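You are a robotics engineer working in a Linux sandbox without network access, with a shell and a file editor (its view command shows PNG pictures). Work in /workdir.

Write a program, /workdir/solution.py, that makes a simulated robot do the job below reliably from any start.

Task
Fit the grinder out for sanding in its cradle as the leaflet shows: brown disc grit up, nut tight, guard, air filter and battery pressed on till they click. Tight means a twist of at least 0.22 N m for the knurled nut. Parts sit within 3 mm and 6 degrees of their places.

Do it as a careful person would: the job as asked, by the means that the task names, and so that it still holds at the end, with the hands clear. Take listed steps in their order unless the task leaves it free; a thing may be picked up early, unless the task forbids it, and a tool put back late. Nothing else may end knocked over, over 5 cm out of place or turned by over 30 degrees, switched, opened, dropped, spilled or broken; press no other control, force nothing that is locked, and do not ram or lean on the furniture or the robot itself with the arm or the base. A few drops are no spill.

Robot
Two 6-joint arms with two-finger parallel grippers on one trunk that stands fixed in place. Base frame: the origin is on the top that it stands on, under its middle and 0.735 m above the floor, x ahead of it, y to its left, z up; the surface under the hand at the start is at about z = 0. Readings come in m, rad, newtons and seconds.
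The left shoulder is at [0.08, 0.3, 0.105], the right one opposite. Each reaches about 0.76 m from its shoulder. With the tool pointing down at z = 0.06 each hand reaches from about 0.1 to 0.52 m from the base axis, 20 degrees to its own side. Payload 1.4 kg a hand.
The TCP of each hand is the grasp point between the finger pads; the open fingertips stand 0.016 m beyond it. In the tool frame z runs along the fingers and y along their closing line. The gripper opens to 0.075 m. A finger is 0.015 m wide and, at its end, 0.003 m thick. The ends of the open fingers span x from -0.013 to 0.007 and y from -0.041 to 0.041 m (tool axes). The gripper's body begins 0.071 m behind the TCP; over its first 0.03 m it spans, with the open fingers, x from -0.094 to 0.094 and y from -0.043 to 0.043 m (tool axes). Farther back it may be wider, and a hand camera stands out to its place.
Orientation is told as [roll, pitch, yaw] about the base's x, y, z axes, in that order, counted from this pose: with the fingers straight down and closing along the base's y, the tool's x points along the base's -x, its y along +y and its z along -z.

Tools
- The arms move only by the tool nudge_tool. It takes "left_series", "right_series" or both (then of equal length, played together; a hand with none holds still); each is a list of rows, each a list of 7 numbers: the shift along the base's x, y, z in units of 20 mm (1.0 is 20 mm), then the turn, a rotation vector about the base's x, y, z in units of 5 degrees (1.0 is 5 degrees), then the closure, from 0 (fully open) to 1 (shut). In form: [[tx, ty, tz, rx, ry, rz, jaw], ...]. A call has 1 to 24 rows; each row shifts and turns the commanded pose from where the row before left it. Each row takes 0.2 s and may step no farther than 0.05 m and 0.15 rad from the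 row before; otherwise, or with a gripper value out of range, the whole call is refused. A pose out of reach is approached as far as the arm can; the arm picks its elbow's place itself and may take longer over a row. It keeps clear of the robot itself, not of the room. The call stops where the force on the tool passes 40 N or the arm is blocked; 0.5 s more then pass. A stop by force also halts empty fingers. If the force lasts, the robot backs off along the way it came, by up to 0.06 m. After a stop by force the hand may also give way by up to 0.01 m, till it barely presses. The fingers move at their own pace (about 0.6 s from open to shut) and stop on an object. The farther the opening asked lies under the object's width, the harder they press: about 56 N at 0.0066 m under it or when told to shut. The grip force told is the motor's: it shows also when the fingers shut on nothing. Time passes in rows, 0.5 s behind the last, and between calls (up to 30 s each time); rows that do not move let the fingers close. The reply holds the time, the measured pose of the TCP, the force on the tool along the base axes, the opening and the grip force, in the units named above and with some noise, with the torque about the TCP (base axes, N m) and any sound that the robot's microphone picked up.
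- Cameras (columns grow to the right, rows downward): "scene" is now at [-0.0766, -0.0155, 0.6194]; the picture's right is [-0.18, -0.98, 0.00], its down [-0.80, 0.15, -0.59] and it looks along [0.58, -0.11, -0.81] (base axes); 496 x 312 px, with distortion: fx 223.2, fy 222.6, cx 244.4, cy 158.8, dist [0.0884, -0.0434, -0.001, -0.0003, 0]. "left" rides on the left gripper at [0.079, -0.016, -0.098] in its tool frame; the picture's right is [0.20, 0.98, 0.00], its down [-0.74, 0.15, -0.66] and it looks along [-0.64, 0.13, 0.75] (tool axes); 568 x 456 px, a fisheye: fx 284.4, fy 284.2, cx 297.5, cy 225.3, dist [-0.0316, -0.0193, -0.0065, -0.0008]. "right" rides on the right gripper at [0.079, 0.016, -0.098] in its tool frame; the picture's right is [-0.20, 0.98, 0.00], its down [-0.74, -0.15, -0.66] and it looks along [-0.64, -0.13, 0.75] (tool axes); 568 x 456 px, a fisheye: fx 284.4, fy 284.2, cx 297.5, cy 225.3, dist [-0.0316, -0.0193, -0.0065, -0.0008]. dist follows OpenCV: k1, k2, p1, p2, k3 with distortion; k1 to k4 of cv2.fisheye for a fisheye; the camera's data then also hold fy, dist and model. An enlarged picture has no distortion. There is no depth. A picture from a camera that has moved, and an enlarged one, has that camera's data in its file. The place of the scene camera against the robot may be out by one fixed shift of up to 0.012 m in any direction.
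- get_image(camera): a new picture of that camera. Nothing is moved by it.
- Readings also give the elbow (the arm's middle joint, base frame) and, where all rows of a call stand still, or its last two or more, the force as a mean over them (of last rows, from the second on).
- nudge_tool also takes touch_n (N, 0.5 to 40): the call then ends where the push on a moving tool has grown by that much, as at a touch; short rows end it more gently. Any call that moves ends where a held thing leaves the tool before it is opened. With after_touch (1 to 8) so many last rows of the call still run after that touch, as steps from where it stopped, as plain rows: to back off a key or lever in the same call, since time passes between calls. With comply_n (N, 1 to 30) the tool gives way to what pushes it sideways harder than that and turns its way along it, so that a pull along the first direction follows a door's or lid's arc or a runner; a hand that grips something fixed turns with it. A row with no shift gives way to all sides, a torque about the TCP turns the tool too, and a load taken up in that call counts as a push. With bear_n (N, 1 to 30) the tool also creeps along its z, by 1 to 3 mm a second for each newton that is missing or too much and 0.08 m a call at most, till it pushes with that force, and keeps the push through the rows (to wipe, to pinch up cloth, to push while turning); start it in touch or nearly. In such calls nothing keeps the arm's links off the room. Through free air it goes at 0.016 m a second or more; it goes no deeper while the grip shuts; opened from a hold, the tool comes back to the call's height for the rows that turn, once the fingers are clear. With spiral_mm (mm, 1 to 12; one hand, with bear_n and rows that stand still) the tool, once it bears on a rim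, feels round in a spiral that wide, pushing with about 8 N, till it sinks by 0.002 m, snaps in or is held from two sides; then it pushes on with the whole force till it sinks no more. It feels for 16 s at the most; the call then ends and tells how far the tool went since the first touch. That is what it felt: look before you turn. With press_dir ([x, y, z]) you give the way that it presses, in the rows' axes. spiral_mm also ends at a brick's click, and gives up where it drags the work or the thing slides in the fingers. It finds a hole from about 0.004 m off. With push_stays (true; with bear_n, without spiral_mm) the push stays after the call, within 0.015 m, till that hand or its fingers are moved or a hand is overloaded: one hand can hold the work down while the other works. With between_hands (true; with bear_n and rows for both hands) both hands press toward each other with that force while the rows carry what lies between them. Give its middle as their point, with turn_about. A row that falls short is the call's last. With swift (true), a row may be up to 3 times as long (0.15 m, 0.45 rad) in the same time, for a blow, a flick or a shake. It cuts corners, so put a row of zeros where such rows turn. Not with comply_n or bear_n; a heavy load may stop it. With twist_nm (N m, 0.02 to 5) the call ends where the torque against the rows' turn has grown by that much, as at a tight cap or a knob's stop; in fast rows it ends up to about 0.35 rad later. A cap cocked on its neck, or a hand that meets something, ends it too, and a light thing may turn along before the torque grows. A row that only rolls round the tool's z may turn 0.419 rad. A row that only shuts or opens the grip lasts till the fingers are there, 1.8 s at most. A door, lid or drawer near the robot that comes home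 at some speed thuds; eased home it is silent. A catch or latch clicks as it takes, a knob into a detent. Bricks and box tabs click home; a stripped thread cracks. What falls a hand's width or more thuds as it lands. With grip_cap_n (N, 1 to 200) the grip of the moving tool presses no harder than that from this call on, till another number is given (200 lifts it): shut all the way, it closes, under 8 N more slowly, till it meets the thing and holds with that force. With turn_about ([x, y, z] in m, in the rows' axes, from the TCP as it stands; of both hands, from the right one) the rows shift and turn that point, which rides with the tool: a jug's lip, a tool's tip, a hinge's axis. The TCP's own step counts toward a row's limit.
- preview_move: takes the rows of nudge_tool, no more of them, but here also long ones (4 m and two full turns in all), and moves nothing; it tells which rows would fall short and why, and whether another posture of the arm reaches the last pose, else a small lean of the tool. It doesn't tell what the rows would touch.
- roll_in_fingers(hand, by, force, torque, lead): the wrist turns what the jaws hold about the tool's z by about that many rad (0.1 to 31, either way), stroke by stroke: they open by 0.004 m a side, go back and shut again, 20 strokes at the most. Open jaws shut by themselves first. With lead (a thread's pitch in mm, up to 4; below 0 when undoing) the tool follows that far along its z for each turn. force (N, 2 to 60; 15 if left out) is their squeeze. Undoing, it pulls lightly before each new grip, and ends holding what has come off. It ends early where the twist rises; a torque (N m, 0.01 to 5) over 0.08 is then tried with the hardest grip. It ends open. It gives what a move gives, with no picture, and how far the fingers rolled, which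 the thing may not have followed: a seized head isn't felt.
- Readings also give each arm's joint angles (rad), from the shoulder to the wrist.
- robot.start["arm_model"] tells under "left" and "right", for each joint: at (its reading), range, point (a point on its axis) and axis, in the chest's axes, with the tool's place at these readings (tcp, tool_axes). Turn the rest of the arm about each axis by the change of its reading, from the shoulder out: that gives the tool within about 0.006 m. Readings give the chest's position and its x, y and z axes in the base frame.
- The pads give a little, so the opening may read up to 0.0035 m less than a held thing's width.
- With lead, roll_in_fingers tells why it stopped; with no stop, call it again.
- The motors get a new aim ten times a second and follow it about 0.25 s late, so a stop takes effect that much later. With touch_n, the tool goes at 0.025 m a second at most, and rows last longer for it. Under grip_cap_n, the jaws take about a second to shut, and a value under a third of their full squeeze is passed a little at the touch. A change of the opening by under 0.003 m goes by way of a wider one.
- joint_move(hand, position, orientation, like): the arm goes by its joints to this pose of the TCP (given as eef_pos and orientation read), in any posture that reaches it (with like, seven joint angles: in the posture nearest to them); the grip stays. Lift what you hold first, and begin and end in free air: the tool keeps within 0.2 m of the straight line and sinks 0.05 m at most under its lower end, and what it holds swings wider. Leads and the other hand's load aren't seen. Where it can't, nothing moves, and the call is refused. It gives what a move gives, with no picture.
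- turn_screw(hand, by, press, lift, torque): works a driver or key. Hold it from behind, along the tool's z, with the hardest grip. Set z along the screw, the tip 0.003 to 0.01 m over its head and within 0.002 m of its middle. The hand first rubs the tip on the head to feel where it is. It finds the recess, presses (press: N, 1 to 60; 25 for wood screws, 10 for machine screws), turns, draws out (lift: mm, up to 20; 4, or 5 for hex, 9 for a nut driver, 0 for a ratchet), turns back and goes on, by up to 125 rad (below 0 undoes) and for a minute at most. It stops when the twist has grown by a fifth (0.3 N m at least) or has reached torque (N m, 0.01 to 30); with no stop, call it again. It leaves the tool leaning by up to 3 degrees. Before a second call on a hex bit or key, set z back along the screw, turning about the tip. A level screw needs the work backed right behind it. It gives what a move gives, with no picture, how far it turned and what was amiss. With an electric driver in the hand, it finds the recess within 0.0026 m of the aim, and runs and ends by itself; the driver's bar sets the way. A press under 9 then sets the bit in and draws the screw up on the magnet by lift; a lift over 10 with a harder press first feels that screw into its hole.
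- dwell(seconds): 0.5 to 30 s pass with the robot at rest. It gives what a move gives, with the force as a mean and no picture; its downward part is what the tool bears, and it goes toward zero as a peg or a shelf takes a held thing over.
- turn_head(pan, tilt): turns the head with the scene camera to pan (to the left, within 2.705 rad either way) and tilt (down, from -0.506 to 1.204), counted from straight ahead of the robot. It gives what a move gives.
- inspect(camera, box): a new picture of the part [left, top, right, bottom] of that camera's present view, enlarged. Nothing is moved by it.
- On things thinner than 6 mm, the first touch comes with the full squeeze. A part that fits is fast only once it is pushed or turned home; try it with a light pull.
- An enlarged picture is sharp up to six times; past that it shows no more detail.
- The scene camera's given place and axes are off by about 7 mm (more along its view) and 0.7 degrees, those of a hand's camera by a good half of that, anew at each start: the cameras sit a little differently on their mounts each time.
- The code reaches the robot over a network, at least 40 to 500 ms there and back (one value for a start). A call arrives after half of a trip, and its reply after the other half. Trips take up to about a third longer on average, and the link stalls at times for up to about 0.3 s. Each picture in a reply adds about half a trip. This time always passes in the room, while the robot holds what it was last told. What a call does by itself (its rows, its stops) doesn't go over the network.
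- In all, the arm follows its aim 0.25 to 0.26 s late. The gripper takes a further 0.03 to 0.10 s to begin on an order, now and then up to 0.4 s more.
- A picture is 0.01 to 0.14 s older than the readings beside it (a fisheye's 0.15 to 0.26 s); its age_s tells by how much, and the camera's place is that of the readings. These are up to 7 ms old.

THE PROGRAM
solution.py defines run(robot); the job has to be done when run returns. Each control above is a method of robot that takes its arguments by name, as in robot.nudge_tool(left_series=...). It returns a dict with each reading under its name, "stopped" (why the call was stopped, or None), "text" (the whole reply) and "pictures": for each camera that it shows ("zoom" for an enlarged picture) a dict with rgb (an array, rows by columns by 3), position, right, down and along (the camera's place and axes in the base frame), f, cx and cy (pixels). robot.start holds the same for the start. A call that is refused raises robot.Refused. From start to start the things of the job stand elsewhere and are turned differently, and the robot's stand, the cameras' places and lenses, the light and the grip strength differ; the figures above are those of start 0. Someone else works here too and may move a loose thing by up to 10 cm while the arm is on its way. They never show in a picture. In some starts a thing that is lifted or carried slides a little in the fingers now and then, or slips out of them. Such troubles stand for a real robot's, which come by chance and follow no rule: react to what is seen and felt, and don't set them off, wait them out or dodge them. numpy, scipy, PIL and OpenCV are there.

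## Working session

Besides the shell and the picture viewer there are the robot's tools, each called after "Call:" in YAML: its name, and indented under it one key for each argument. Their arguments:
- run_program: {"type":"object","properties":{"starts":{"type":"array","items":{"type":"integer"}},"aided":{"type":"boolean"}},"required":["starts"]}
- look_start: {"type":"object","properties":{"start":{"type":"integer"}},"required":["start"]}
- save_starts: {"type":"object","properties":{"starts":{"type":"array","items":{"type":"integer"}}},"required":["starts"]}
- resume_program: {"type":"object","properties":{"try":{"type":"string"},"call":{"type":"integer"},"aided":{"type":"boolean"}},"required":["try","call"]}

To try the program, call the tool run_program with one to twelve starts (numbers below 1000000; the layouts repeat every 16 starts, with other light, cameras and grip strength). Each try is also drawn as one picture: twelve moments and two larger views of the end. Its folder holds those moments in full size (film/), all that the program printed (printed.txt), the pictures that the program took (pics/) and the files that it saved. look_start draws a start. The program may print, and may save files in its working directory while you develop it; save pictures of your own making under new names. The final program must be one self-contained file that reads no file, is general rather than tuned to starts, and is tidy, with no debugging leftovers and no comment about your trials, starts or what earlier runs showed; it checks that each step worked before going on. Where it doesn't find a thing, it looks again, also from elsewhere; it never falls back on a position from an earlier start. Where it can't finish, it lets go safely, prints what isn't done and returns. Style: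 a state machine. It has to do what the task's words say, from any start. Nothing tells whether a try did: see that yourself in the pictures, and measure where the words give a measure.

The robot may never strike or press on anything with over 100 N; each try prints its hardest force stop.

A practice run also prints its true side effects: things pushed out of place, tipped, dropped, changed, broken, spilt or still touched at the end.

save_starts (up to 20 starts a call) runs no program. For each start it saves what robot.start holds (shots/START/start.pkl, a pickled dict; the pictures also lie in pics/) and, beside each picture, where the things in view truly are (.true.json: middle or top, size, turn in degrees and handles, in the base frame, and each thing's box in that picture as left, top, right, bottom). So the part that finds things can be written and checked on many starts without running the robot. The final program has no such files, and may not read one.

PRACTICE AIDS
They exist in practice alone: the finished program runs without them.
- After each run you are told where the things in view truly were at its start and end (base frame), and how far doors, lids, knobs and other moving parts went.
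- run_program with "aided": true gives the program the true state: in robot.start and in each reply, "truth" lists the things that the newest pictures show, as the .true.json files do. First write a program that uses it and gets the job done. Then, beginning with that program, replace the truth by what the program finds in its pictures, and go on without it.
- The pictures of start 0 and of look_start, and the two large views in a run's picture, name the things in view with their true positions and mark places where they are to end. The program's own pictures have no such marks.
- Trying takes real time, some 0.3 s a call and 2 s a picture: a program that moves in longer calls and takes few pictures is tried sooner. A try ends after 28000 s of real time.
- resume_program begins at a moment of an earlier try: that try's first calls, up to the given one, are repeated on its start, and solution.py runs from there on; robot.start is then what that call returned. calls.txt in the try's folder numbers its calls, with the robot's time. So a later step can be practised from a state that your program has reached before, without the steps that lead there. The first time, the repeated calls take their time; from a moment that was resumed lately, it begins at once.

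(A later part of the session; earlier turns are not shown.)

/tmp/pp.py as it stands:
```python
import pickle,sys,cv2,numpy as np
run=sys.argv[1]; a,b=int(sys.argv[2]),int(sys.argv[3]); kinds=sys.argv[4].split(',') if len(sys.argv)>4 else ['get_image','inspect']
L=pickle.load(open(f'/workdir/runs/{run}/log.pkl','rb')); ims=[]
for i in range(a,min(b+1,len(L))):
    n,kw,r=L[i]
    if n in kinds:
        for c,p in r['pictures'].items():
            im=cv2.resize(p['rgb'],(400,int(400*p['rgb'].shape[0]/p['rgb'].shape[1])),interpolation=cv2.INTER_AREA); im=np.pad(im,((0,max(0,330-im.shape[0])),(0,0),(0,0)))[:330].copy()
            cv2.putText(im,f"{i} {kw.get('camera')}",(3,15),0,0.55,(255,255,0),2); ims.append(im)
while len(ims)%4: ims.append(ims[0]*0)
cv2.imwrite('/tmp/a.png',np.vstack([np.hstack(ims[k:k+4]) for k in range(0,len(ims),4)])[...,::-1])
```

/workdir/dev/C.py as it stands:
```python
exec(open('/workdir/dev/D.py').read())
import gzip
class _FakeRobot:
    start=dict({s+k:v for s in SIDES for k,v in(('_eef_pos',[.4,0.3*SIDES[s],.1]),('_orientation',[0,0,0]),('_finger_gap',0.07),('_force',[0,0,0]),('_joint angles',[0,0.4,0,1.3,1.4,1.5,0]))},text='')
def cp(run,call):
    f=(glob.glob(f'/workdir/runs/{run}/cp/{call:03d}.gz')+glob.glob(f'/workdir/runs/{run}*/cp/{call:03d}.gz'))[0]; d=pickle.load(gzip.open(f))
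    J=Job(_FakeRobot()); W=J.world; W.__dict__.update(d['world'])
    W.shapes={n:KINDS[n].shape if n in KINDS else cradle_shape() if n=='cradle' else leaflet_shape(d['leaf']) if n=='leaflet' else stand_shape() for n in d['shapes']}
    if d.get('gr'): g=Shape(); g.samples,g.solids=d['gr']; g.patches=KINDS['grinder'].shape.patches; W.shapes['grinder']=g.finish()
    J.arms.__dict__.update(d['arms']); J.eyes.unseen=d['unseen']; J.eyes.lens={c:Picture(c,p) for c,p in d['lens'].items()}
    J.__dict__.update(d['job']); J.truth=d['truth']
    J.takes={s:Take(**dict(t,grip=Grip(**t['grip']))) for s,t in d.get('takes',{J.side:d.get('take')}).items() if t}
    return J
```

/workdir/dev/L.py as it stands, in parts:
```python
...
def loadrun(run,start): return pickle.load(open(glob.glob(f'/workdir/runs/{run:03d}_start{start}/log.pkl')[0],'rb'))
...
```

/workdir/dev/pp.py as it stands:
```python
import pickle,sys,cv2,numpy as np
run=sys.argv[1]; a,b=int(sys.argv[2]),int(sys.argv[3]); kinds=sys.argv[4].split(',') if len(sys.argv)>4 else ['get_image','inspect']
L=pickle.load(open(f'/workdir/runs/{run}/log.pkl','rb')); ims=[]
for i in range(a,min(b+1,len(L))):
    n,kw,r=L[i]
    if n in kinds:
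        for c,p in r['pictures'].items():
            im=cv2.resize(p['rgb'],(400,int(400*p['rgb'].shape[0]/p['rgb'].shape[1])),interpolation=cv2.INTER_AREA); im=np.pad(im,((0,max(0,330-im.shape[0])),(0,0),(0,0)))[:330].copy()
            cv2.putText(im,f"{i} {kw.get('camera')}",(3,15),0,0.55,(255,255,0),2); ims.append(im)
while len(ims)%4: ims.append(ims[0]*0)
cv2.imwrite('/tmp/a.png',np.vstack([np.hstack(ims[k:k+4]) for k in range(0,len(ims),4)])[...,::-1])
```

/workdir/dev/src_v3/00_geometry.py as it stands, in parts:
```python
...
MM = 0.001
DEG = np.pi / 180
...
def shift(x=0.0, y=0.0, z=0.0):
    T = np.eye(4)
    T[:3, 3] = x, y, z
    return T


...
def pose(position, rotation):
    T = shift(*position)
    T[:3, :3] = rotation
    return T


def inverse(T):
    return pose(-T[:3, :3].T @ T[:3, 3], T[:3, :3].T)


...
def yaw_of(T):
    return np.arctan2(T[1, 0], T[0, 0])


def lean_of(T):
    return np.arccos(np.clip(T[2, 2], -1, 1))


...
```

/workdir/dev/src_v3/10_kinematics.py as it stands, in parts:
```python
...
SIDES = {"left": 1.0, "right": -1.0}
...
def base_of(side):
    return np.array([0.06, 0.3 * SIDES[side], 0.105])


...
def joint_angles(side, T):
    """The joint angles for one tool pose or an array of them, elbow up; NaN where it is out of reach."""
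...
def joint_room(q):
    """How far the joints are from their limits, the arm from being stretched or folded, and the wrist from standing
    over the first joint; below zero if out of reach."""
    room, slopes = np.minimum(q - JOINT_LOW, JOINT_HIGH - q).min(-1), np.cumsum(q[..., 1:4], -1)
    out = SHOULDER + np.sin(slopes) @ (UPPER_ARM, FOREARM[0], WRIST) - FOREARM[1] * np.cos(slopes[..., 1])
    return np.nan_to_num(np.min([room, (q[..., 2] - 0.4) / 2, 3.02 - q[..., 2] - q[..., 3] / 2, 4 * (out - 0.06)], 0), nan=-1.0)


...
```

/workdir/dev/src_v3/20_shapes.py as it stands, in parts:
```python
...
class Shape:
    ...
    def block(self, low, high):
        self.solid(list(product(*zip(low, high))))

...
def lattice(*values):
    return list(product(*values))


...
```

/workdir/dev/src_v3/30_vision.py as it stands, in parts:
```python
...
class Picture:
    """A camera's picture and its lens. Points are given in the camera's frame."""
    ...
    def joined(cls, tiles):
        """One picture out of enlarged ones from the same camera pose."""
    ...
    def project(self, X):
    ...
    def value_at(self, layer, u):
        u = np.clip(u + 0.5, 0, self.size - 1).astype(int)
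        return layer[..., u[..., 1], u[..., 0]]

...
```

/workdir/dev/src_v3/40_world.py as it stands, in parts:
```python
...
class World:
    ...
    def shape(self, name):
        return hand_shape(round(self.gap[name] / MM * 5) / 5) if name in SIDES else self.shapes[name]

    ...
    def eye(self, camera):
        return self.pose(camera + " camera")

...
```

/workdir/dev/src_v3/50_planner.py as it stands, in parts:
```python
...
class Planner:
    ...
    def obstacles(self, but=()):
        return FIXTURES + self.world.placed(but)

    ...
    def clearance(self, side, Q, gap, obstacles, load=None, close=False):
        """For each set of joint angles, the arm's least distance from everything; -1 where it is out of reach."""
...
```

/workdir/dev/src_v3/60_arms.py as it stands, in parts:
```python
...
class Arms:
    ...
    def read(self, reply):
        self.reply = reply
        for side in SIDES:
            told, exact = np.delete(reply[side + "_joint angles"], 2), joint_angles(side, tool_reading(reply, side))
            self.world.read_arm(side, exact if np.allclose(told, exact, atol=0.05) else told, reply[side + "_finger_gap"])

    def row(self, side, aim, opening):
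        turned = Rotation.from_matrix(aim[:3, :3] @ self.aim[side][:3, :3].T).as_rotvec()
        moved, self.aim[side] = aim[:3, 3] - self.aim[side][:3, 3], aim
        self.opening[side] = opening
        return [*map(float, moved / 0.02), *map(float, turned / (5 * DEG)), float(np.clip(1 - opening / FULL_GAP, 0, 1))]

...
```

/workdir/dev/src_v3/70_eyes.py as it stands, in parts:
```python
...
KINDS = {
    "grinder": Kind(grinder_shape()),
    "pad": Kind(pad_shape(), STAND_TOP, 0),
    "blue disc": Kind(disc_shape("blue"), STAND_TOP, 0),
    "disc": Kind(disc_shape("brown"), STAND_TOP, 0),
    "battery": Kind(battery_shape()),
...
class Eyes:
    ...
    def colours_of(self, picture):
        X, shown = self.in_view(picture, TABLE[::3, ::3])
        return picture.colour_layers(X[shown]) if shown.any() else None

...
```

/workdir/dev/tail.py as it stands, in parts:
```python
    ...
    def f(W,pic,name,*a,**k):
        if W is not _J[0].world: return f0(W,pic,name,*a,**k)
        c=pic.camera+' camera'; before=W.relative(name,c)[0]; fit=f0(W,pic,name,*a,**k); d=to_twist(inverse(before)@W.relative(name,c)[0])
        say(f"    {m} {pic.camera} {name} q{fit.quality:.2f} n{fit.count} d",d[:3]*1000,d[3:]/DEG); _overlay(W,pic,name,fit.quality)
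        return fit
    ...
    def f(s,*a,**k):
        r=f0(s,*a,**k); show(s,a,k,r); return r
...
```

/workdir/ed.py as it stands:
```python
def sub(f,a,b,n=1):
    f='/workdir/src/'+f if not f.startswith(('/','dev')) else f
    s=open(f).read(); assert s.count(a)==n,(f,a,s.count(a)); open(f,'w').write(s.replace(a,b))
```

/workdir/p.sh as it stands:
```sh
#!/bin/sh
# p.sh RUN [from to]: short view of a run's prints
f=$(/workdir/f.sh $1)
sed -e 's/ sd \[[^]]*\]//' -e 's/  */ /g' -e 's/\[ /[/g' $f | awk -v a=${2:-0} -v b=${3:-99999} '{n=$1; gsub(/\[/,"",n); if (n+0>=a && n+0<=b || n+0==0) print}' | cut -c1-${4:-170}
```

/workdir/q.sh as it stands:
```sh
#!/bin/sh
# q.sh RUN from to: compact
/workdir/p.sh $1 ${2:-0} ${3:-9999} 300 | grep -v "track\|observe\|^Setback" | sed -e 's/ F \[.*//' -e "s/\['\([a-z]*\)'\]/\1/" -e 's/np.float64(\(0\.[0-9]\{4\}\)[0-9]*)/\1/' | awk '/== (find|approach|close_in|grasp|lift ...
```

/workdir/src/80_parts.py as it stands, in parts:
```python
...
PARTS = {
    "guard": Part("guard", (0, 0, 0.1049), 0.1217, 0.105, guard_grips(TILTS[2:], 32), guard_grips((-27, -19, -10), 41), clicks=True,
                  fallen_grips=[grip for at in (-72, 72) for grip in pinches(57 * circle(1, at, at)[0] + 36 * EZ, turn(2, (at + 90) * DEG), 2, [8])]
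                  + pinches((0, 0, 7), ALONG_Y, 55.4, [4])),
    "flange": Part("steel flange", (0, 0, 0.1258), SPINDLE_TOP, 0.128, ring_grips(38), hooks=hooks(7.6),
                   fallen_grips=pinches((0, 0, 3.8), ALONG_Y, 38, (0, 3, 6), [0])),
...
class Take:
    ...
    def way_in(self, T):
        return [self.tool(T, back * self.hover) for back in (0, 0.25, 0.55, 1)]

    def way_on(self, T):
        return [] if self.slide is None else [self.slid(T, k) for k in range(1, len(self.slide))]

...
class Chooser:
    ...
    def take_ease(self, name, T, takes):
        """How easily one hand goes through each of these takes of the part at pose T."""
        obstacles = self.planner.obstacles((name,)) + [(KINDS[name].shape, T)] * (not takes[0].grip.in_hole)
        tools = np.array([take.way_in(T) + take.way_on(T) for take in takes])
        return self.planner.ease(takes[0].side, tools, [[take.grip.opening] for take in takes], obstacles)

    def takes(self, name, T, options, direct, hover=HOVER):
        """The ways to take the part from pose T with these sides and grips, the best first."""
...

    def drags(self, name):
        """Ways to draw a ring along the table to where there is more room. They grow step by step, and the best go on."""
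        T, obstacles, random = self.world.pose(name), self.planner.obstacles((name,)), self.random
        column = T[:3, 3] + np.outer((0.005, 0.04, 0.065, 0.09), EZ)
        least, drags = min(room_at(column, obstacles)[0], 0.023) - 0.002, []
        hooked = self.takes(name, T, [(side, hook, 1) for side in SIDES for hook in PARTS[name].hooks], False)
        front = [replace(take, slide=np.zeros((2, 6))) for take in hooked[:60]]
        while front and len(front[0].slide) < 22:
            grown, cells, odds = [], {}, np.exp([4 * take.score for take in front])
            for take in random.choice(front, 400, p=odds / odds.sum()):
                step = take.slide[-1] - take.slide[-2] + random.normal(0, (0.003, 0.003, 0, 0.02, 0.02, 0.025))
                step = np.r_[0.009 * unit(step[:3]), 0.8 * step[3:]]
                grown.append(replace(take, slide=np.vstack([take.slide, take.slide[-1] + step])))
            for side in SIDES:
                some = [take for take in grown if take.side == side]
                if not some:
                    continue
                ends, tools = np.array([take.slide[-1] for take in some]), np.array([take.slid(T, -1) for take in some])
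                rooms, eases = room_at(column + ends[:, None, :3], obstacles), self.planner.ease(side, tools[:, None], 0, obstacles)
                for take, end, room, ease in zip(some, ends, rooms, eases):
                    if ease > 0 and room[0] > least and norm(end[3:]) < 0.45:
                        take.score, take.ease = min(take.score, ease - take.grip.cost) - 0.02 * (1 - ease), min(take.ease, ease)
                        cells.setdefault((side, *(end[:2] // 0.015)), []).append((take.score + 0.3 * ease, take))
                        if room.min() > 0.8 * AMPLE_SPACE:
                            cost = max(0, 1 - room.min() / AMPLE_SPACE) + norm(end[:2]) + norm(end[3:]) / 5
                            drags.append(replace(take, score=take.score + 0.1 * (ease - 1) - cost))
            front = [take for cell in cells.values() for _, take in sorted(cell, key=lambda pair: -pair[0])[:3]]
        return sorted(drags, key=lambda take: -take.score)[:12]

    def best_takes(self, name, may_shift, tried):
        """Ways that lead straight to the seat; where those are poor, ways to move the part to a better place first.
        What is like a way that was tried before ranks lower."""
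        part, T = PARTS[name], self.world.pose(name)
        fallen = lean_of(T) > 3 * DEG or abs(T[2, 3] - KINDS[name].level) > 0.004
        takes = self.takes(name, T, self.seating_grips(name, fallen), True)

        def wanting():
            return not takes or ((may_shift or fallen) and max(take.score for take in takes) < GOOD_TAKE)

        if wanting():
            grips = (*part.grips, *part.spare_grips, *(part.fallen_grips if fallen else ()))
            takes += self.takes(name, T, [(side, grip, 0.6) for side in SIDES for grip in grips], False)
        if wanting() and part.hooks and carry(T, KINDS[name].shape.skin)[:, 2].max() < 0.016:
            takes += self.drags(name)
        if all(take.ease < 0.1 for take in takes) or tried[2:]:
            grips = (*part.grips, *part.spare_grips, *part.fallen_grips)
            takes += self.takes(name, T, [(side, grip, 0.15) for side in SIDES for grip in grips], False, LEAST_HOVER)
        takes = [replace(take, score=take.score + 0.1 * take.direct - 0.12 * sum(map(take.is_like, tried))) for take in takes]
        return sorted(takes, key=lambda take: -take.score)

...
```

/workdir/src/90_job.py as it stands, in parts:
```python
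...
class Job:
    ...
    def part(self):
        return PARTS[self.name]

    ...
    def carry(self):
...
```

```bash
cd /workdir; ./p.sh 043_start150 60 200 150 | grep -v "^\[0 " | head -40; cat > /tmp/t.py <<'EOF'
exec(open('/workdir/dev/C.py').read())
import os
for s,x in zip(range(145,157),(.631,.636,.666,.625,.631,.639,.647,.661,.646,.643,.635,.658)):
    r=f'043_start{s}'; n=int(sorted(os.listdir(f'runs/{r}/cp'))[1][:3]); W=cp(r,n).world; T=W.pose('leaflet'); print(s,x,T[:2,3],yaw_of(T)/DEG,round(x-T[0,3],3))
EOF
python3 /tmp/t.py; grep -n "def leaflet_shape" -A12 src/20_shapes.py;  grep -n "def arm_foot_shape" -A12 src/20_shapes.py; grep -n "def flange_shape" -A14 src/20_shapes.py
```

```text
[60 248s] == release ['guard'] right off [-0.1 0.2 0.1] lean 0.3 yaw -0.2 gap 3.8 F [5.6 4.6 1.6]
[62 253s] == verify ['guard'] right off [-0.1 0.2 0.1] lean 0.3 yaw -0.2 gap 17.6 F [0.3 -1.3 -4.2]
[65 261s] track scene grinder q0.75 n216 d [-0. -0. 0.1] [0. 0. 0.]
[65 261s] track scene guard q0.75 n198 d [-0.1 -0.1 0.5] [-0.1 -0. -0.2]
[65 261s] on_seat ('scene', 0.1049) True off [-0.1 -0.1 0.5] lean 0.1 yaw -0.2 gap 17.6 F [0.7 -0.5 -1.2]
[65 261s] verified
[65 261s] == go_on ['guard'] right gap 17.6 F [0.7 -0.5 -1.2]
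[65 261s] == find ['flange'] right gap 17.6 F [0.7 -0.5 -1.2]
[65 261s] == approach ['flange'] right gap 17.6 F [0.7 -0.5 -1.2]
[68 273s] about left True pad:0.84/126 disc:0.72/93 filter:0.85/126 flange:0.81/78 d [0.9 -0.4 0.6] [0. 0.6 0. ]
[68 273s] track left flange q0.81 n78 d [0.2 -0. -0.6] [-0. -0.1 0. ]
[68 273s] == close_in ['flange'] left gap 54.3 F [1. 0.7 1.6]
[70 278s] track left flange q0.08 n96 d [0. 0. 0.] [0. 0. 0.]
[70 278s] SETBACK the steel flange is no longer where it was
[70 278s] == take_stock ['flange'] left gap 54.3 F [1.5 0. 2.2]
[70 278s] == find ['flange'] left gap 54.3 F [1.5 0. 2.2]
[83 345s] SETBACK the flange was not found
[83 345s] == take_stock ['flange'] right gap 74.7 F [-0.2 -0.1 2.8]
[83 345s] == find ['flange'] right gap 74.7 F [-0.2 -0.1 2.8]
[95 374s] about left True blue disc:0.86/104 disc:0.82/57 d [-1.8 -0.7 -1.7] [0.3 -0.6 -0.4]
[97 385s] about left True cradle:0.76/174 pad:0.85/126 blue disc:0.87/75 disc:0.80/91 filter:0.80/126 nut:0.71/116 d [0.6 -0.7 2. ] [-0.3 -0.2 -0.4]
[100 396s] about right True battery:0.73/253 d [-1.1 1.4 -0.5] [-0.5 -0.1 -0.1]
[103 408s] about left True pad:0.86/42 blue disc:0.86/104 d [-0.6 0.2 -1.3] [0.3 -0.4 0. ]
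[115 462s] about left True blue disc:0.86/104 d [-0.4 0.1 -0.3] [0.1 -0. -0.1]
[118 481s] about right True grinder:0.67/159 cradle:0.71/176 disc:0.73/33 battery:0.63/254 d [0.5 0.1 -3.2] [-0.3 -0.8 0.4]
[121 504s] about left True grinder:0.72/230 pad:0.85/111 blue disc:0.87/83 disc:0.81/90 filter:0.79/127 d [0.5 -0.7 -1.1] [-0.2 0.4 -0.1]
[125 534s] about right True pad:0.84/126 blue disc:0.80/81 disc:0.74/57 filter:0.84/62 d [1.8 -0.5 -1.1] [1. -0.2 0.2]
[129 559s] about left True grinder:0.76/178 pad:0.84/82 blue disc:0.83/104 disc:0.82/104 d [-0.5 -0.7 -0.1] [-0.1 0.1 -0.5]
[132 584s] about right True grinder:0.62/637 cradle:0.71/230 disc:0.83/61 filter:0.82/140 nut:0.79/40 d [-1.7 -1. -0.2] [-0.1 -0.2 -0. ]
[135 609s] SETBACK the flange was not found
[135 609s] == take_stock ['flange'] right gap 74.7 F [4.8 -6.1 3.4]
[135 609s] == find ['flange'] right gap 74.7 F [4.8 -6.1 3.4]
[147 638s] about left True grinder:0.62/355 cradle:0.69/441 pad:0.85/125 blue disc:0.86/104 disc:0.78/104 filter:0.78/134 nut:0.69/116 d [0.6 -0.3 -1.
[149 651s] about left True grinder:0.60/373 cradle:0.68/305 pad:0.85/89 blue disc:0.84/63 filter:0.77/142 nut:0.67/99 d [1.3 -1.4 2.3] [-0.7 -0.2 -0.2
[152 668s] about right True grinder:0.74/201 cradle:0.74/157 disc:0.67/34 battery:0.68/254 d [-0.5 0.3 0.1] [-0.4 -0.2 0.1]
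[155 680s] about left True grinder:0.71/271 cradle:0.72/259 pad:0.84/86 blue disc:0.87/52 disc:0.76/104 battery:0.75/66 filter:0.78/113 nut:0.72/113 d
[167 727s] about left True pad:0.84/33 blue disc:0.86/104 d [-0.2 -0.1 -0.7] [0.1 -0.3 -0. ]
[170 746s] about right True battery:0.67/254 d [-0.5 1. -0.2] [-0.4 -0. -0. ]
[173 764s] about left True cradle:0.69/312 pad:0.85/126 blue disc:0.86/104 disc:0.80/104 filter:0.80/128 nut:0.70/116 d [0.5 0. -1.1] [0.1 0.3 -0. ]
[175 781s] about left True pad:0.85/83 blue disc:0.85/104 disc:0.76/104 d [0.4 -0.2 0.2] [0.1 0.1 0.2]
145 0.631 [0.543  0.0947] -4.0 0.088
146 0.636 [0.5521 0.0433] 4.0 0.084
147 0.666 [0.594 0.099] 0.0 0.072
148 0.625 [0.5474 0.056 ] -5.0 0.078
149 0.631 [ 0.5464 -0.023 ] -2.0 0.085
150 0.639 [0.5396 0.0304] 7.0 0.099
151 0.647 [ 0.54  -0.006] 0.0 0.107
152 0.661 [ 0.582 -0.024] 0.0 0.079
153 0.646 [ 0.5515 -0.0231] -2.0 0.094
154 0.643 [ 0.552 -0.024] 0.0 0.091
155 0.635 [0.5575 0.0637] -2.0 0.077
156 0.658 [0.582 0.   ] 0.0 0.076
372:def leaflet_shape(width):
373-    """Origin in the middle of its foot, x toward its back."""
374-    s = Shape()
375-    s.solid([(x, y, z) for x, z in ((0, 0), (0, 15), (85, 275), (200, 275), (200, 0)) for y in (-width / 2, width / 2)])
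376-    return s.finish()
377-
378-
365:def arm_foot_shape():
366-    s = Shape()
367-    s.block((-50, -105, 0), (45, 105, 8))
368-    s.drum((45, 0), (45, 70))
369-    return s.finish()
370-
371-
372-def leaflet_shape(width):
373-    """Origin in the middle of its foot, x toward its back."""
374-    s = Shape()
375-    s.solid([(x, y, z) for x, z in ((0, 0), (0, 15), (85, 275), (200, 275), (200, 0)) for y in (-width / 2, width / 2)])
376-    return s.finish()
377-
214:def flange_shape():
215-    s = Shape(2.0)
216-    s.arc(5.9, 7.6, (0, 1), (-1, 1))
217-    s.arc(5.9, 0, (0, -1), (-1, -1))
218-    s.arc(18.7, 7.3, (0, 1), (1, 0), 0.3)
219-    s.arc(18.7, 0.3, (0, -1), (1, 0), 0.3)
220-    s.rod((0, 0, 0.3), (0, 0, 7.3), 19)
221-    s.drum((19, 0), (19, 7.6))
222-    s.patch("grey", np.vstack([R * circle(12) + 7.6 * EZ for R in (9, 15)]))
223-    return s.finish(is_round=True)
224-
225-
226-def nut_shape():
227-    s = Shape(2.0)
228-    s.arc(5.2, 14, (0, 1), (-1, 0))
```

View /workdir/runs/043_start150/film.png

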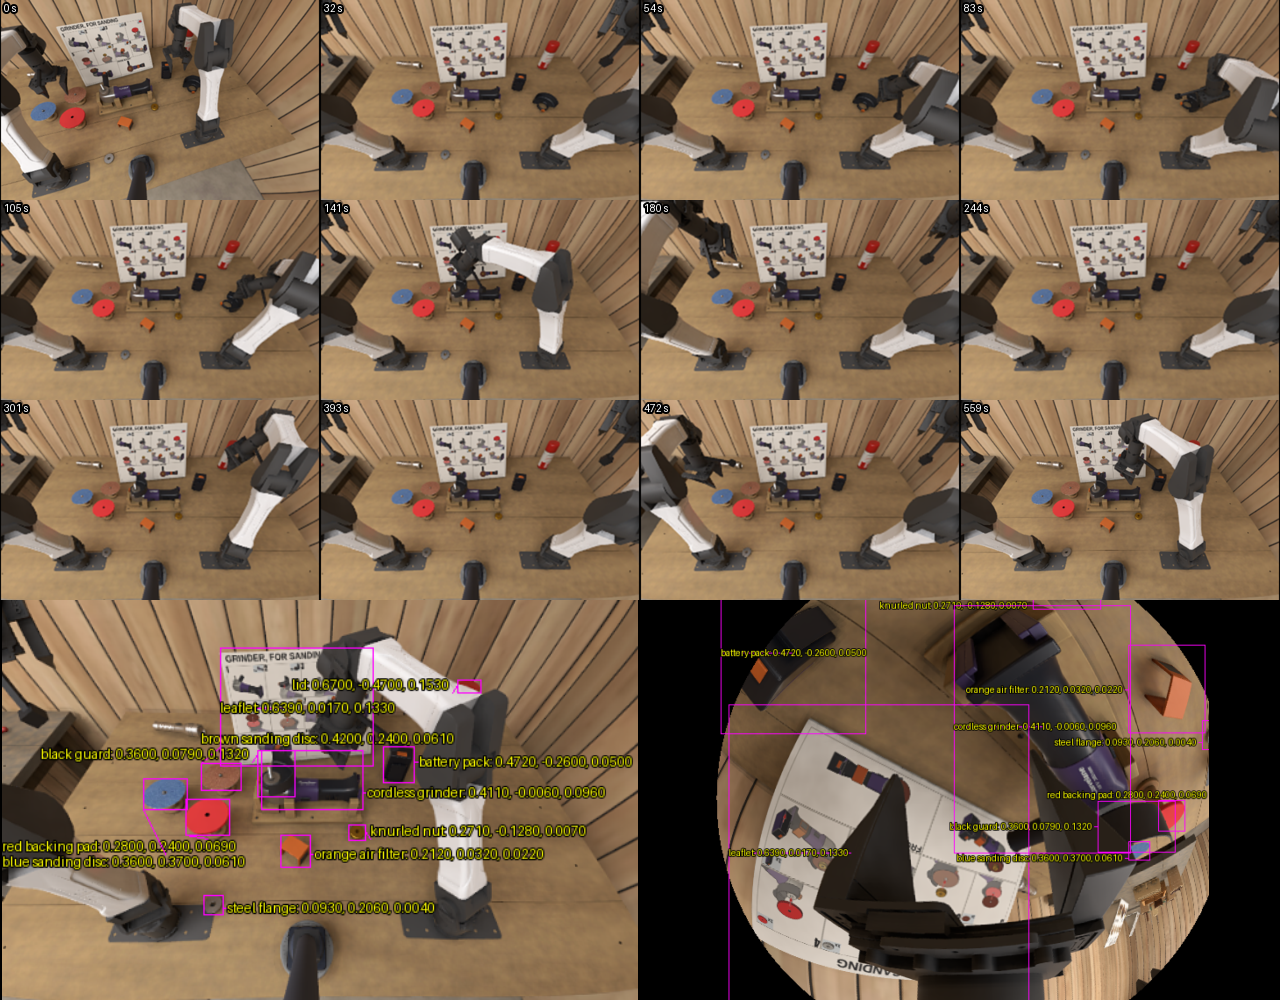

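```bash
cd /workdir; grep -n "" runs/043_start150/calls.txt | sed -n 70,84p | cut -c1-120; python3 dev/pp.py 043_start150 73 80 inspect; sed -n 1,190p src/30_vision.py | grep -n "def colour_layers" -A32
```

```text
70:70 173.2 s inspect
71:71 179.5 s nudge_tool
72:72 182.2 s nudge_tool
73:73 182.4 s inspect
74:74 183.8 s inspect
75:75 184.0 s inspect
76:76 184.3 s inspect
77:77 184.5 s inspect
78:78 184.8 s inspect
79:79 185.1 s inspect
80:80 196.3 s nudge_tool
81:81 196.6 s get_image
82:82 204.7 s nudge_tool
83:83 204.9 s get_image
84:84 214.2 s nudge_tool
126:    def colour_layers(self, table):
127-        """For each colour, how well each pixel has it; the points given lie on the bare table."""
128-        tints = self.tints()
129-        tints -= np.median(self.value_at(np.moveaxis(tints, 2, 0), self.project(table)), 1)
130-        return {name: np.exp(-0.125 * (((tints - np.float32(middle)) / np.float32(spread)) ** 2).sum(2) ** 2)
131-                for name, (middle, spread) in COLOURS.items()}
132-
133-
134-def pixel_spread(rates, covariance):
135-    return np.sqrt(np.einsum("nai,ij,naj->n", rates, covariance, rates).mean() / 2)
136-
137-
138-def rough_fit(picture, u, normals, rates, covariance, seed=0):
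139-    """Cross-entropy search for the twist that lays the edges best on the picture."""
140-    random = np.random.default_rng(seed)
141-    some = random.permutation(len(u))[:300]
142-    u, normals, rates = u[some], normals[some], rates[some]
143-    prior, mean = np.linalg.inv(covariance), np.zeros(6)
144-    for count in (2000, 600, 600, 600, 600):
145-        blur = min((1.5, 2.5, 4.0, 7.0), key=lambda b: abs(b - pixel_spread(rates, covariance) / 4))
146-        twists = np.vstack([mean, random.multivariate_normal(mean, covariance, count, method="eigh")])
147-        scores = picture.edge_match(u + np.einsum("nai,ki->kna", rates, twists), normals, blur)
148-        best = twists[np.argsort(0.002 * (twists @ prior * twists).sum(1) - scores)[:30]]
149-        mean, covariance = best[:8].mean(0), np.cov(best.T) + 0.15 * covariance
150-    return best[0]
151-
152-
153-@dataclass
154-class Fit:
155-    """What a picture tells about a twist, in information form; quality is the share of the edges that were found."""
156-    quality: float = 0.0
157-    count: int = 0
158-    information: np.ndarray = None
```

View /tmp/a.png

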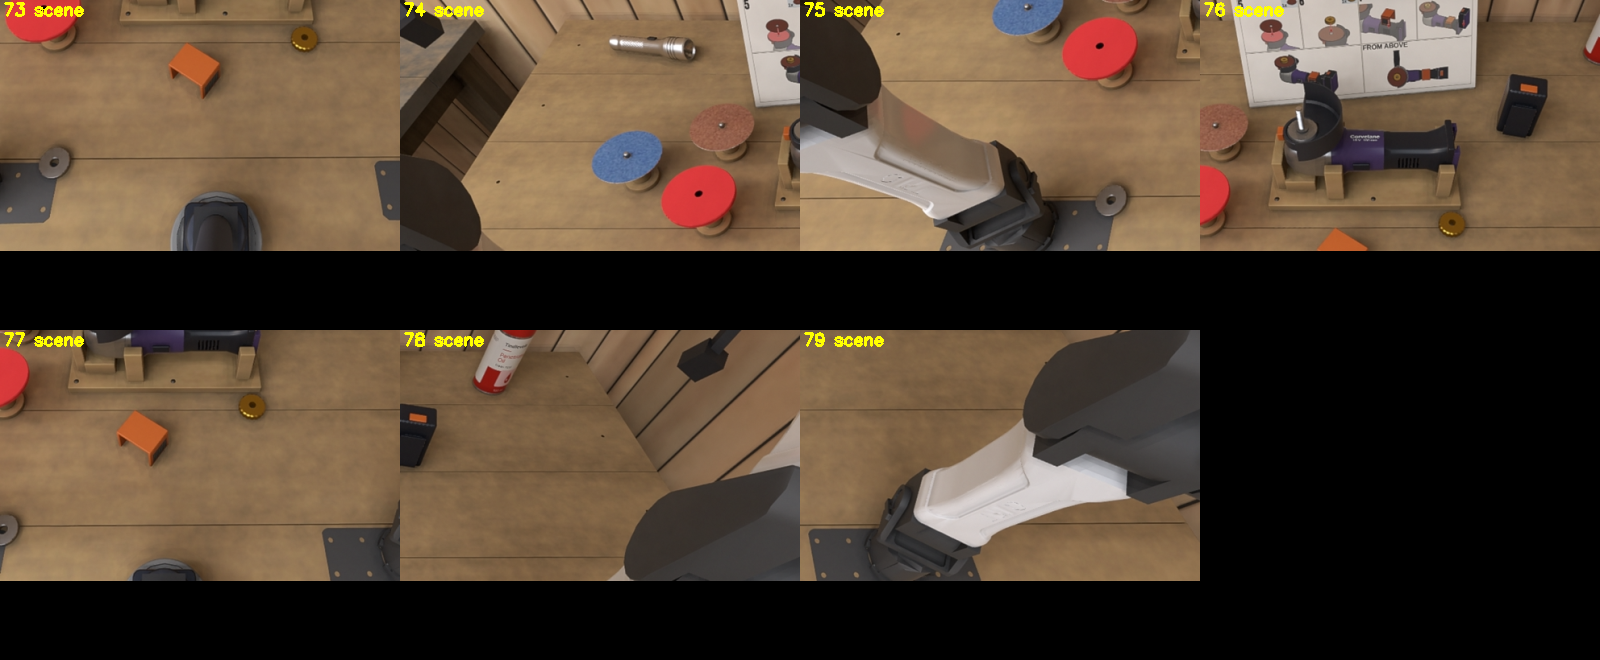

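```bash
cd /workdir; grep -n "^COLOURS" -A14 src/30_vision.py; cat dev/L.py | head -30; cat > /tmp/t.py <<'EOF'
exec(open('/workdir/dev/C.py').read())
import os
for s in range(145,157):
    r=f'043_start{s}'; n=int(sorted(os.listdir(f'runs/{r}/cp'))[1][:3]); J=cp(r,n); W=J.world
    L=loadrun(43,s); Z=[]
    for nm,k,d in L:
        if nm=='inspect' and k['camera']=='scene': Z.append(d['pictures']['zoom'])
        elif Z: break
    pic=Picture.joined([Picture('scene',z) for z in Z]); col=J.eyes.colours_of(pic)
    P=np.array(lattice(np.arange(0.05,0.09,0.005),[0.21,0.215,0.22,0.225,-0.21,-0.215,-0.22,-0.225],[0]))
    u=pic.project(carry(inverse(W.eye('scene')),P))
    print(s,{c:round(float(pic.value_at(col[c],u).mean()),2) for c in col})
    del L
EOF
python3 /tmp/t.py; grep -n "BENCH\|arm_foot" src/*.py
```

```text
6:COLOURS = {
7-    "dark": ((-0.14, 0.4, -0.95), (0.16, 0.3, 0.4)),
8-    "purple": ((-0.01, 0.73, -0.45), (0.12, 0.15, 0.45)),
9-    "grey": ((0.0, 0.21, -0.1), (0.22, 0.12, 0.45)),
10-    "gold": ((0.17, -0.85, -0.5), (0.14, 0.33, 0.5)),
11-    "orange": ((0.43, -0.38, -0.17), (0.12, 0.22, 0.45)),
12-    "red": ((1.0, 0.34, -0.1), (0.28, 0.18, 0.45)),
13-    "brown": ((0.2, 0.08, -0.09), (0.07, 0.09, 0.35)),
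14-    "blue": ((-0.45, 0.61, 0.1), (0.14, 0.17, 0.45)),
15-    "white": ((-0.17, 0.28, 0.5), (0.09, 0.11, 0.28)),
16-}
17-
18-
19-def camera_pose(data):
20-    axes = Rotation.from_matrix(np.array([data["right"], data["down"], data["along"]]).T)
import glob,pickle,time,json,os,sys
for _f in sorted(glob.glob('/workdir/src/*.py')): exec(compile(open(_f).read(),_f,'exec'))
np.set_printoptions(precision=4,suppress=True,linewidth=190)
def loadrun(run,start): return pickle.load(open(glob.glob(f'/workdir/runs/{run:03d}_start{start}/log.pkl')[0],'rb'))
def sheet(ims,cols,out='/tmp/a.png',scale=1):
    h=max(i.shape[0] for i in ims);w=max(i.shape[1] for i in ims);r=(len(ims)+cols-1)//cols
    M=np.zeros((h*r,w*cols,3),np.uint8)
    for k,i in enumerate(ims): M[k//cols*h:k//cols*h+i.shape[0],k%cols*w:k%cols*w+i.shape[1]]=i
    if scale!=1: M=cv2.resize(M,None,fx=scale,fy=scale,interpolation=cv2.INTER_AREA)
    cv2.imwrite(out,M[...,::-1])
145 {'dark': 0.44, 'purple': 0.0, 'grey': 0.7, 'gold': 0.0, 'orange': 0.0, 'red': 0.0, 'brown': 0.0, 'blue': 0.0, 'white': 0.0}
146 {'dark': 0.48, 'purple': 0.0, 'grey': 0.68, 'gold': 0.0, 'orange': 0.0, 'red': 0.0, 'brown': 0.0, 'blue': 0.0, 'white': 0.0}
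147 {'dark': 0.44, 'purple': 0.0, 'grey': 0.71, 'gold': 0.0, 'orange': 0.0, 'red': 0.0, 'brown': 0.0, 'blue': 0.0, 'white': 0.0}
148 {'dark': 0.49, 'purple': 0.0, 'grey': 0.69, 'gold': 0.0, 'orange': 0.0, 'red': 0.0, 'brown': 0.0, 'blue': 0.0, 'white': 0.0}
149 {'dark': 0.45, 'purple': 0.0, 'grey': 0.71, 'gold': 0.0, 'orange': 0.0, 'red': 0.0, 'brown': 0.0, 'blue': 0.0, 'white': 0.0}
150 {'dark': 0.45, 'purple': 0.0, 'grey': 0.71, 'gold': 0.0, 'orange': 0.0, 'red': 0.0, 'brown': 0.0, 'blue': 0.0, 'white': 0.0}
151 {'dark': 0.48, 'purple': 0.0, 'grey': 0.7, 'gold': 0.0, 'orange': 0.0, 'red': 0.0, 'brown': 0.0, 'blue': 0.0, 'white': 0.0}
152 {'dark': 0.4, 'purple': 0.0, 'grey': 0.67, 'gold': 0.0, 'orange': 0.0, 'red': 0.0, 'brown': 0.0, 'blue': 0.0, 'white': 0.01}
153 {'dark': 0.47, 'purple': 0.0, 'grey': 0.73, 'gold': 0.0, 'orange': 0.0, 'red': 0.0, 'brown': 0.0, 'blue': 0.0, 'white': 0.0}
154 {'dark': 0.6, 'purple': 0.0, 'grey': 0.62, 'gold': 0.0, 'orange': 0.0, 'red': 0.0, 'brown': 0.0, 'blue': 0.0, 'white': 0.0}
155 {'dark': 0.47, 'purple': 0.0, 'grey': 0.72, 'gold': 0.0, 'orange': 0.0, 'red': 0.0, 'brown': 0.0, 'blue': 0.0, 'white': 0.0}
156 {'dark': 0.4, 'purple': 0.0, 'grey': 0.7, 'gold': 0.0, 'orange': 0.0, 'red': 0.0, 'brown': 0.0, 'blue': 0.0, 'white': 0.01}
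src/20_shapes.py:365:def arm_foot_shape():
src/50_planner.py:24:            *((arm_foot_shape(), shift(*base_of(side)[:2])) for side in SIDES)]
src/70_eyes.py:7:BENCH = (TABLE[..., 0] > 0.11) | (np.abs(np.abs(TABLE[..., 1]) - 0.3) > 0.11)
src/70_eyes.py:8:WORK_AREA = BENCH & (np.abs(TABLE[..., 0] - 0.32) < 0.26) & (np.abs(TABLE[..., 1] + 0.05) < 0.6)
src/70_eyes.py:240:                layer = np.where(shown & BENCH, picture.value_at(colours[colour], picture.project(X)), where_hidden)
src/70_eyes.py:255:            share = np.maximum(share, picture.value_at(colours[colour], picture.project(X)) * (shown & BENCH))
```

```bash
cd /workdir; cat > /tmp/t.py <<'EOF'
exec(open('/workdir/dev/C.py').read())
J=cp('043_start147',140); W=J.world; C=J.chooser
opts=[(side,g,0.6) for side in SIDES for g in PARTS['flange'].grips]
print('     ',' '.join(f'{y:5.0f}' for y in np.arange(-60,260,20)))
for x in np.arange(570,430,-15):
    t=time.time(); row=[]
    for y in np.arange(-60,260,20):
        tk=C.takes('flange',shift(x*MM,y*MM,0),opts,False); row.append(f'{tk[0].score:5.2f}' if tk else '    -')
    print(x,' ',' '.join(row),f'{(time.time()-t)/16:.2f}s')
EOF
python3 /tmp/t.py
```

```text
        -60   -40   -20     0    20    40    60    80   100   120   140   160   180   200   220   240
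570    0.34  0.33  0.32  0.31 -0.08 -0.02     -     -     -     -     -  0.35 -0.03     -  0.13  0.13 0.09s
555    0.40  0.39  0.36  0.33  0.34  0.30  0.15 -0.02     -     -  0.24  0.08  0.35  0.43  0.20  0.51 0.12s
540    0.58  0.57  0.56  0.56  0.55  0.53  0.17  0.03     -     -  0.07     -  0.45  0.49  0.45  0.46 0.12s
525    0.62  0.61  0.61  0.59  0.58  0.57     -     -     -     -  0.08  0.13  0.27  0.10  0.35  0.46 0.14s
510    0.66  0.65  0.63  0.62  0.22     -     -     -     -  0.05  0.13  0.45  0.46  0.46  0.47  0.46 0.16s
495    0.68  0.67  0.65  0.63  0.19     -     -     -     -  0.31  0.43  0.47  0.48  0.48  0.49  0.49 0.18s
480    0.70  0.69  0.68  0.65  0.28     -     -     -  0.18  0.48  0.57  0.67  0.70  0.71  0.24  0.13 0.21s
465    0.69  0.68  0.69  0.65  0.62  0.59  0.10     -     -  0.27  0.31  0.39  0.17  0.41     -     - 0.23s
450    0.15  0.09  0.07  0.05     -     -     -     -     -     -     -  0.40     -     -     -     - 0.28s
435       -     -     -     -     -     -     -     -     -     -     -     -     -     -     -     - 0.28s
```

```bash
cd /workdir; PYTHONPATH=. python3 - <<'EOF'
from ed import sub
sub('80_parts.py','''    def drags(self, name):
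        """Ways to draw a ring along the table to where there is more room. They grow step by step, and the best go on."""''','''    def drags(self, name):
        """Ways to draw a ring along the table to where there is more room. They grow step by step, and the best go on."""''')
sub('80_parts.py','''        return sorted(drags, key=lambda take: -take.score)[:12]
''','''        return sorted(drags, key=lambda take: -take.score)

    def useful_drags(self, name, grips):
        """The best drags to places at which one of these grips fits. The ring trails the fingers by about a step."""
        T, options, ends, drags = self.world.pose(name), [(side, grip, 0.6) for side in SIDES for grip in grips], {}, []
        for take in self.drags(name):
            cell = tuple(take.slide[-2, :2] // 0.012)
            if cell not in ends and len(ends) < (30 if drags[11:] else 150):
                ends[cell] = max((end.score for end in self.takes(name, shift(*take.slide[-2, :3]) @ T, options, False)), default=0)
            if ends.get(cell, 0) > 0.15 and take.slide[3:].size:
                drags.append(replace(take, score=take.score - max(0, 0.45 - ends[cell])))
        return sorted(drags, key=lambda take: -take.score)[:12]
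''')
sub('80_parts.py','''        if wanting():
            grips = (*part.grips, *part.spare_grips, *(part.fallen_grips if fallen else ()))
            takes += self.takes(name, T, [(side, grip, 0.6) for side in SIDES for grip in grips], False)
        if wanting() and part.hooks and carry(T, KINDS[name].shape.skin)[:, 2].max() < 0.016:
            takes += self.drags(name)
''','''        grips = (*part.grips, *part.spare_grips, *(part.fallen_grips if fallen else ()))
        if wanting():
            takes += self.takes(name, T, [(side, grip, 0.6) for side in SIDES for grip in grips], False)
        if wanting() and part.hooks and carry(T, KINDS[name].shape.skin)[:, 2].max() < 0.016:
            takes += self.useful_drags(name, grips)
''')
sub('20_shapes.py','''    s.block((-50, -105, 0), (45, 105, 8))
''','')
EOF
cat > /tmp/t.py <<'EOF'
exec(open('/workdir/dev/C.py').read())
for run,n,name in (('043_start147',23,'flange'),('043_start147',43,'flange'),('043_start147',140,'flange'),('043_start147',271,'flange'),('042_start132',None,'nut')):
    if n is None: n=[int(f[:3]) for f in sorted(os.listdir(f'runs/{run}/cp')) if 490<int(f[:3])][0]
    J=cp(run,n); W=J.world; C=J.chooser; t=time.time()
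    tk=C.best_takes(name,True,[]); print(run,n,W.pose(name)[:3,3]*1000,lean_of(W.pose(name))/DEG,f'{time.time()-t:.1f}s')
    for k in tk[:3]: print('   ',k.side,f'{k.score:.2f} {k.ease:.2f}',k.direct,None if k.slide is None else (k.slide[-1,:2]*1000,len(k.slide)))
J=cp('043_start150',65); W=J.world; W.value['flange']=shift(0.093,0.206,0)
for k in J.chooser.best_takes('flange',True,[])[:3]: print('   ',k.side,f'{k.score:.2f} {k.ease:.2f}',k.direct,None if k.slide is None else (k.slide[-1,:2]*1000,len(k.slide)))
print(base_of('left'))
EOF
python3 /tmp/t.py
```

```text
043_start147 23 [448.418  123.1275  -0.0185] 0.02351933146345367 11.8s
    left 0.43 0.54 False (array([41.3055, 33.038 ]), 8)
    left 0.43 0.54 False (array([42.0652, 32.5326]), 8)
    left 0.43 0.54 False (array([40.6513, 33.3911]), 8)
043_start147 43 [528.2458  93.1638  -0.0236] 0.024806850766720307 9.1s
    left 0.16 0.58 False (array([-17.1567,  62.6794]), 10)
    left 0.16 0.58 False (array([-17.0692,  62.75  ]), 10)
    left 0.16 0.58 False (array([-14.3962,  63.8985]), 10)
043_start147 140 [543.6064  91.2987  -1.0025] 0.24386736526979638 9.9s
    left 0.27 0.61 False (array([-48.0695,  65.4445]), 19)
    left 0.27 0.61 False (array([-52.5551,  67.0308]), 19)
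    left 0.27 0.61 False (array([-50.3321,  65.7474]), 19)
043_start147 271 [549.3335 100.9851  -0.3764] 0.316577715126721 9.6s
    left 0.30 0.62 False (array([-14.6516, 137.399 ]), 18)
    left 0.30 0.62 False (array([-12.6146, 139.2582]), 18)
    left 0.30 0.62 False (array([-12.6132, 139.2591]), 18)
042_start132 491 [492.9552 -28.7724  13.6113] 179.23224085611832 40.7s
    right 0.91 1.00 False (array([-9.554 , -9.7193]), 4)
    right 0.90 1.00 False (array([-17.761 ,   2.8703]), 4)
    right 0.90 1.00 False (array([-8.1196, 32.7089]), 6)
    right 0.40 0.30 True None
    right 0.30 0.21 True None
    right 0.23 0.20 True None
[0.06  0.3   0.105]
```

```bash
cd /workdir; cat > /tmp/t.py <<'EOF'
exec(open('/workdir/dev/C.py').read())
import re
for run in ('043_start147','042_start132','043_start154'):
  for l in open(f'runs/{run}/dev.txt'):
    if 'less room' in l:
        n=int(l[1:4]); name='nut' if 'nut' in l else 'flange'
        try: J=cp(run,n)
        except Exception as e: continue
        W=J.world; C=J.chooser; t=J.take; T=W.pose(name)
        tools=np.array(t.way_in(T)+t.way_on(T)); Q=joint_angles(t.side,tools); ob=C.planner.obstacles((name,))
        print(run,n,t.side,f'{t.ease:.2f} now {C.take_ease(name,T,[t])[0]:.2f}',t.slide is not None,'room',joint_room(Q).round(2),'clear',(C.planner.clearance(t.side,Q,t.grip.opening,ob,close=True)*1000).round(0))
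EOF
python3 /tmp/t.py
```

```text
043_start147 68 left 0.82 now 0.41 True room [0.35 0.35 0.35 0.35 0.35 0.38] clear [ 7. 14. 17. 17.  7. 12.]
043_start147 83 left 0.86 now 0.37 True room [0.35 0.35 0.35 0.35 0.35 0.38] clear [ 7. 13. 16. 16.  7. 16.]
043_start147 157 left 0.96 now 0.00 True room [0.53 0.51 0.49 0.46 0.53 0.52] clear [ 0. 13. 20. 21.  0.  4.]
043_start147 190 left 0.86 now 0.49 True room [0.36 0.36 0.36 0.36 0.36 0.39] clear [9. 9. 9. 9. 9. 9.]
043_start147 199 right 0.09 now 0.00 False room [0.18 0.21 0.24 0.28] clear [ 0. -0. 12. 15.]
043_start147 220 left 0.95 now 0.22 True room [0.52 0.52 0.52 0.51 0.52 0.53] clear [ 4. 20. 22. 23.  4. 17.]
043_start147 234 left 0.98 now 0.38 True room [0.52 0.52 0.51 0.51 0.52 0.54] clear [ 7. 18. 18. 18.  7. 18.]
043_start147 250 left 0.94 now 0.38 True room [0.51 0.52 0.51 0.5  0.51 0.54] clear [ 7. 18. 20. 23.  7. 17.]
042_start132 110 left 0.07 now 0.00 False room [-0.61 -1.   -1.   -1.  ] clear [-1000. -1000. -1000. -1000.]
042_start132 263 left 0.61 now 0.00 False room [-0.27 -0.36 -0.47 -1.  ] clear [-1000. -1000. -1000. -1000.]
042_start132 288 left 0.63 now 0.00 False room [-0.27 -0.36 -0.47 -1.  ] clear [-1000. -1000. -1000. -1000.]
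042_start132 478 right 0.31 now 0.12 False room [0.28 0.27 0.26 0.22] clear [ 2.  5.  8. 12.]
042_start132 497 right 0.44 now 0.18 False room [0.35 0.34 0.33 0.31] clear [ 3.  6.  8. 12.]
042_start132 512 right 0.50 now 0.17 False room [0.35 0.34 0.33 0.3 ] clear [ 3.  5.  8. 12.]
042_start132 527 right 0.44 now 0.14 False room [0.35 0.34 0.33 0.31] clear [ 2.  5.  7. 12.]
042_start132 541 right 0.46 now 0.15 False room [0.35 0.34 0.33 0.31] clear [ 3.  5.  8. 12.]
042_start132 554 right 0.45 now 0.15 False room [0.35 0.34 0.33 0.31] clear [ 3.  5.  8. 12.]
043_start154 184 left 0.82 now 0.00 False room [0.71 0.69 0.67 0.64] clear [-14.  -1.   5.  -0.]
```

```bash
cd /workdir; ./q.sh 043_start153 20 175 150 | grep -v "^\[0 \|settle\|seat off" | head -70
```

```text
[21 91s] about left True blue disc:0.86/104 d [-1.1 0. -2.5] [0.1 0. -0.5]
[21 92s] == look_ahead guard left gap 74.9
[21 94s] find guard left
[21 94s] approach guard left
[24 114s] about right True guard:0.80/201 filter:0.76/127 nut:0.75/118 d [1.6 1.1 1.2] [-0.1 0.7 0.2]
[24 114s] close_in guard right
[28 127s] take right shift 0.53 miss [0.5 -0.7 3.6]
[28 127s] grasp guard right
[29 129s] lift guard right
[31 136s] == set_aside guard right gap 2.6
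[37 168s] approach guard right
[40 184s] about right True grinder:0.54/393 cradle:0.67/310 battery:0.65/218 guard:0.61/174 filter:0.83/98 nut:0.72/115 d [-1.1 0.7 1. ] [-0.5 0.3 0.2
[40 185s] close_in guard right
[44 200s] take right direct 0.91 miss [-0.6 -0.9 3.1]
[44 200s] grasp guard right
[45 202s] lift guard right
[47 208s] == carry guard right gap 3.5
[51 229s] align guard right
[61 267s] insert guard right
[67 282s] press guard right
[68 284s] PLAY None ['heard: snap']
[69 286s] release guard right
[71 291s] verify guard right
[74 299s] on_seat ('scene', 0.1049) True off [-0.2 0.1 0.2] lean 0.5 yaw -0.0 gap 17.4
[74 299s] verified
[74 299s] == go_on guard right gap 17.4
[74 299s] find flange right
[74 299s] approach flange right
[74 300s] SETBACK the steel flange cannot be gripped where it lies
[74 301s] == take_stock flange right gap 17.4
[74 301s] find flange right
[77 313s] about left True blue disc:0.87/65 disc:0.82/63 d [0.6 0.6 0.7] [0. -0.2 -0.1]
[86 352s] about left True blue disc:0.87/57 disc:0.81/77 d [0.6 0.1 0.1] [-0. 0.4 -0.1]
[92 390s] about left True grinder:0.71/332 cradle:0.73/256 disc:0.80/80 battery:0.72/63 nut:0.62/97 d [1.8 -0.3 -2.5] [-0.5 0.5 0.1]
[92 399s] SETBACK the flange was not found
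[92 399s] == take_stock flange left gap 74.9
[92 399s] find flange left
[101 424s] about right True filter:0.84/50 d [0.3 1.2 -1.4] [0.1 0. 0.4]
[104 435s] about left True blue disc:0.86/104 disc:0.82/103 d [0.2 0.6 -0.5] [-0.3 -0.4 -0. ]
[106 443s] about left True blue disc:0.85/90 d [0.1 -0.3 -3.1] [0.4 -0.2 0.2]
[109 454s] about left True pad:0.85/84 blue disc:0.85/104 disc:0.68/104 d [-0. 1. 0.4] [0.2 -0.2 -0.5]
[112 467s] about right True filter:0.75/126 nut:0.72/119 d [0.2 0.6 -0.2] [0. -0.1 0.4]
[124 522s] about left True blue disc:0.86/104 disc:0.83/41 d [-1.3 -0. -0.5] [0.1 -0.4 -0.2]
[126 539s] about left True blue disc:0.86/104 d [-0.7 0.6 -0.3] [0.1 -0.1 -0.3]
[129 560s] about right True filter:0.83/105 d [0.3 0.9 0.1] [0. -0.1 0.3]
[131 578s] about right True grinder:0.73/402 cradle:0.74/171 nut:0.77/132 d [-0.1 -0.3 -0.2] [-0.1 -0.7 -0.2]
[134 602s] about left True pad:0.83/126 blue disc:0.86/77 disc:0.76/99 d [0.2 0.6 0.7] [0. 0.2 0.2]
[137 628s] about left True blue disc:0.85/104 disc:0.75/33 d [-1. -0.3 -0.8] [0.4 0.1 -0.5]
[140 650s] about right True filter:0.82/84 nut:0.75/122 d [0.2 0. -0.7] [-0.3 -0.1 0.4]
[140 650s] SETBACK the flange was not found
[140 650s] == take_stock flange right gap 74.6
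[140 650s] find flange right
[149 669s] about right True filter:0.80/61 d [0.1 0.4 -0.6] [0.1 0. 0.1]
[152 680s] about left True blue disc:0.87/41 d [-0.8 -0.6 -1.3] [0.2 -0.3 -0.1]
[154 693s] about left True grinder:0.73/312 cradle:0.71/322 disc:0.77/104 battery:0.81/40 d [1.1 -0.1 -0.6] [0.2 0.1 0.2]
[154 695s] approach flange left
[156 743s] MISS 12 pace 0.035 free True held None F 1
[158 746s] about right True grinder:0.75/283 pad:0.85/31 battery:0.76/92 flange:0.68/64 d [-0.3 -1.4 1.8] [-0.5 0. -0.1]
[158 747s] close_in flange right
[162 757s] take right shift -0.14 miss [-0.4 0.9 -4.9]
[162 757s] == drag flange right gap 0.1
[166 772s] approach flange right
[169 783s] about right True grinder:0.71/249 cradle:0.66/247 flange:0.74/109 d [-0.5 -0.3 -1.2] [0.4 -0.3 0. ]
[169 783s] close_in flange right
[175 795s] take right direct 1.10 miss [-0.5 0.3 -0.6]
[175 795s] grasp flange right
```

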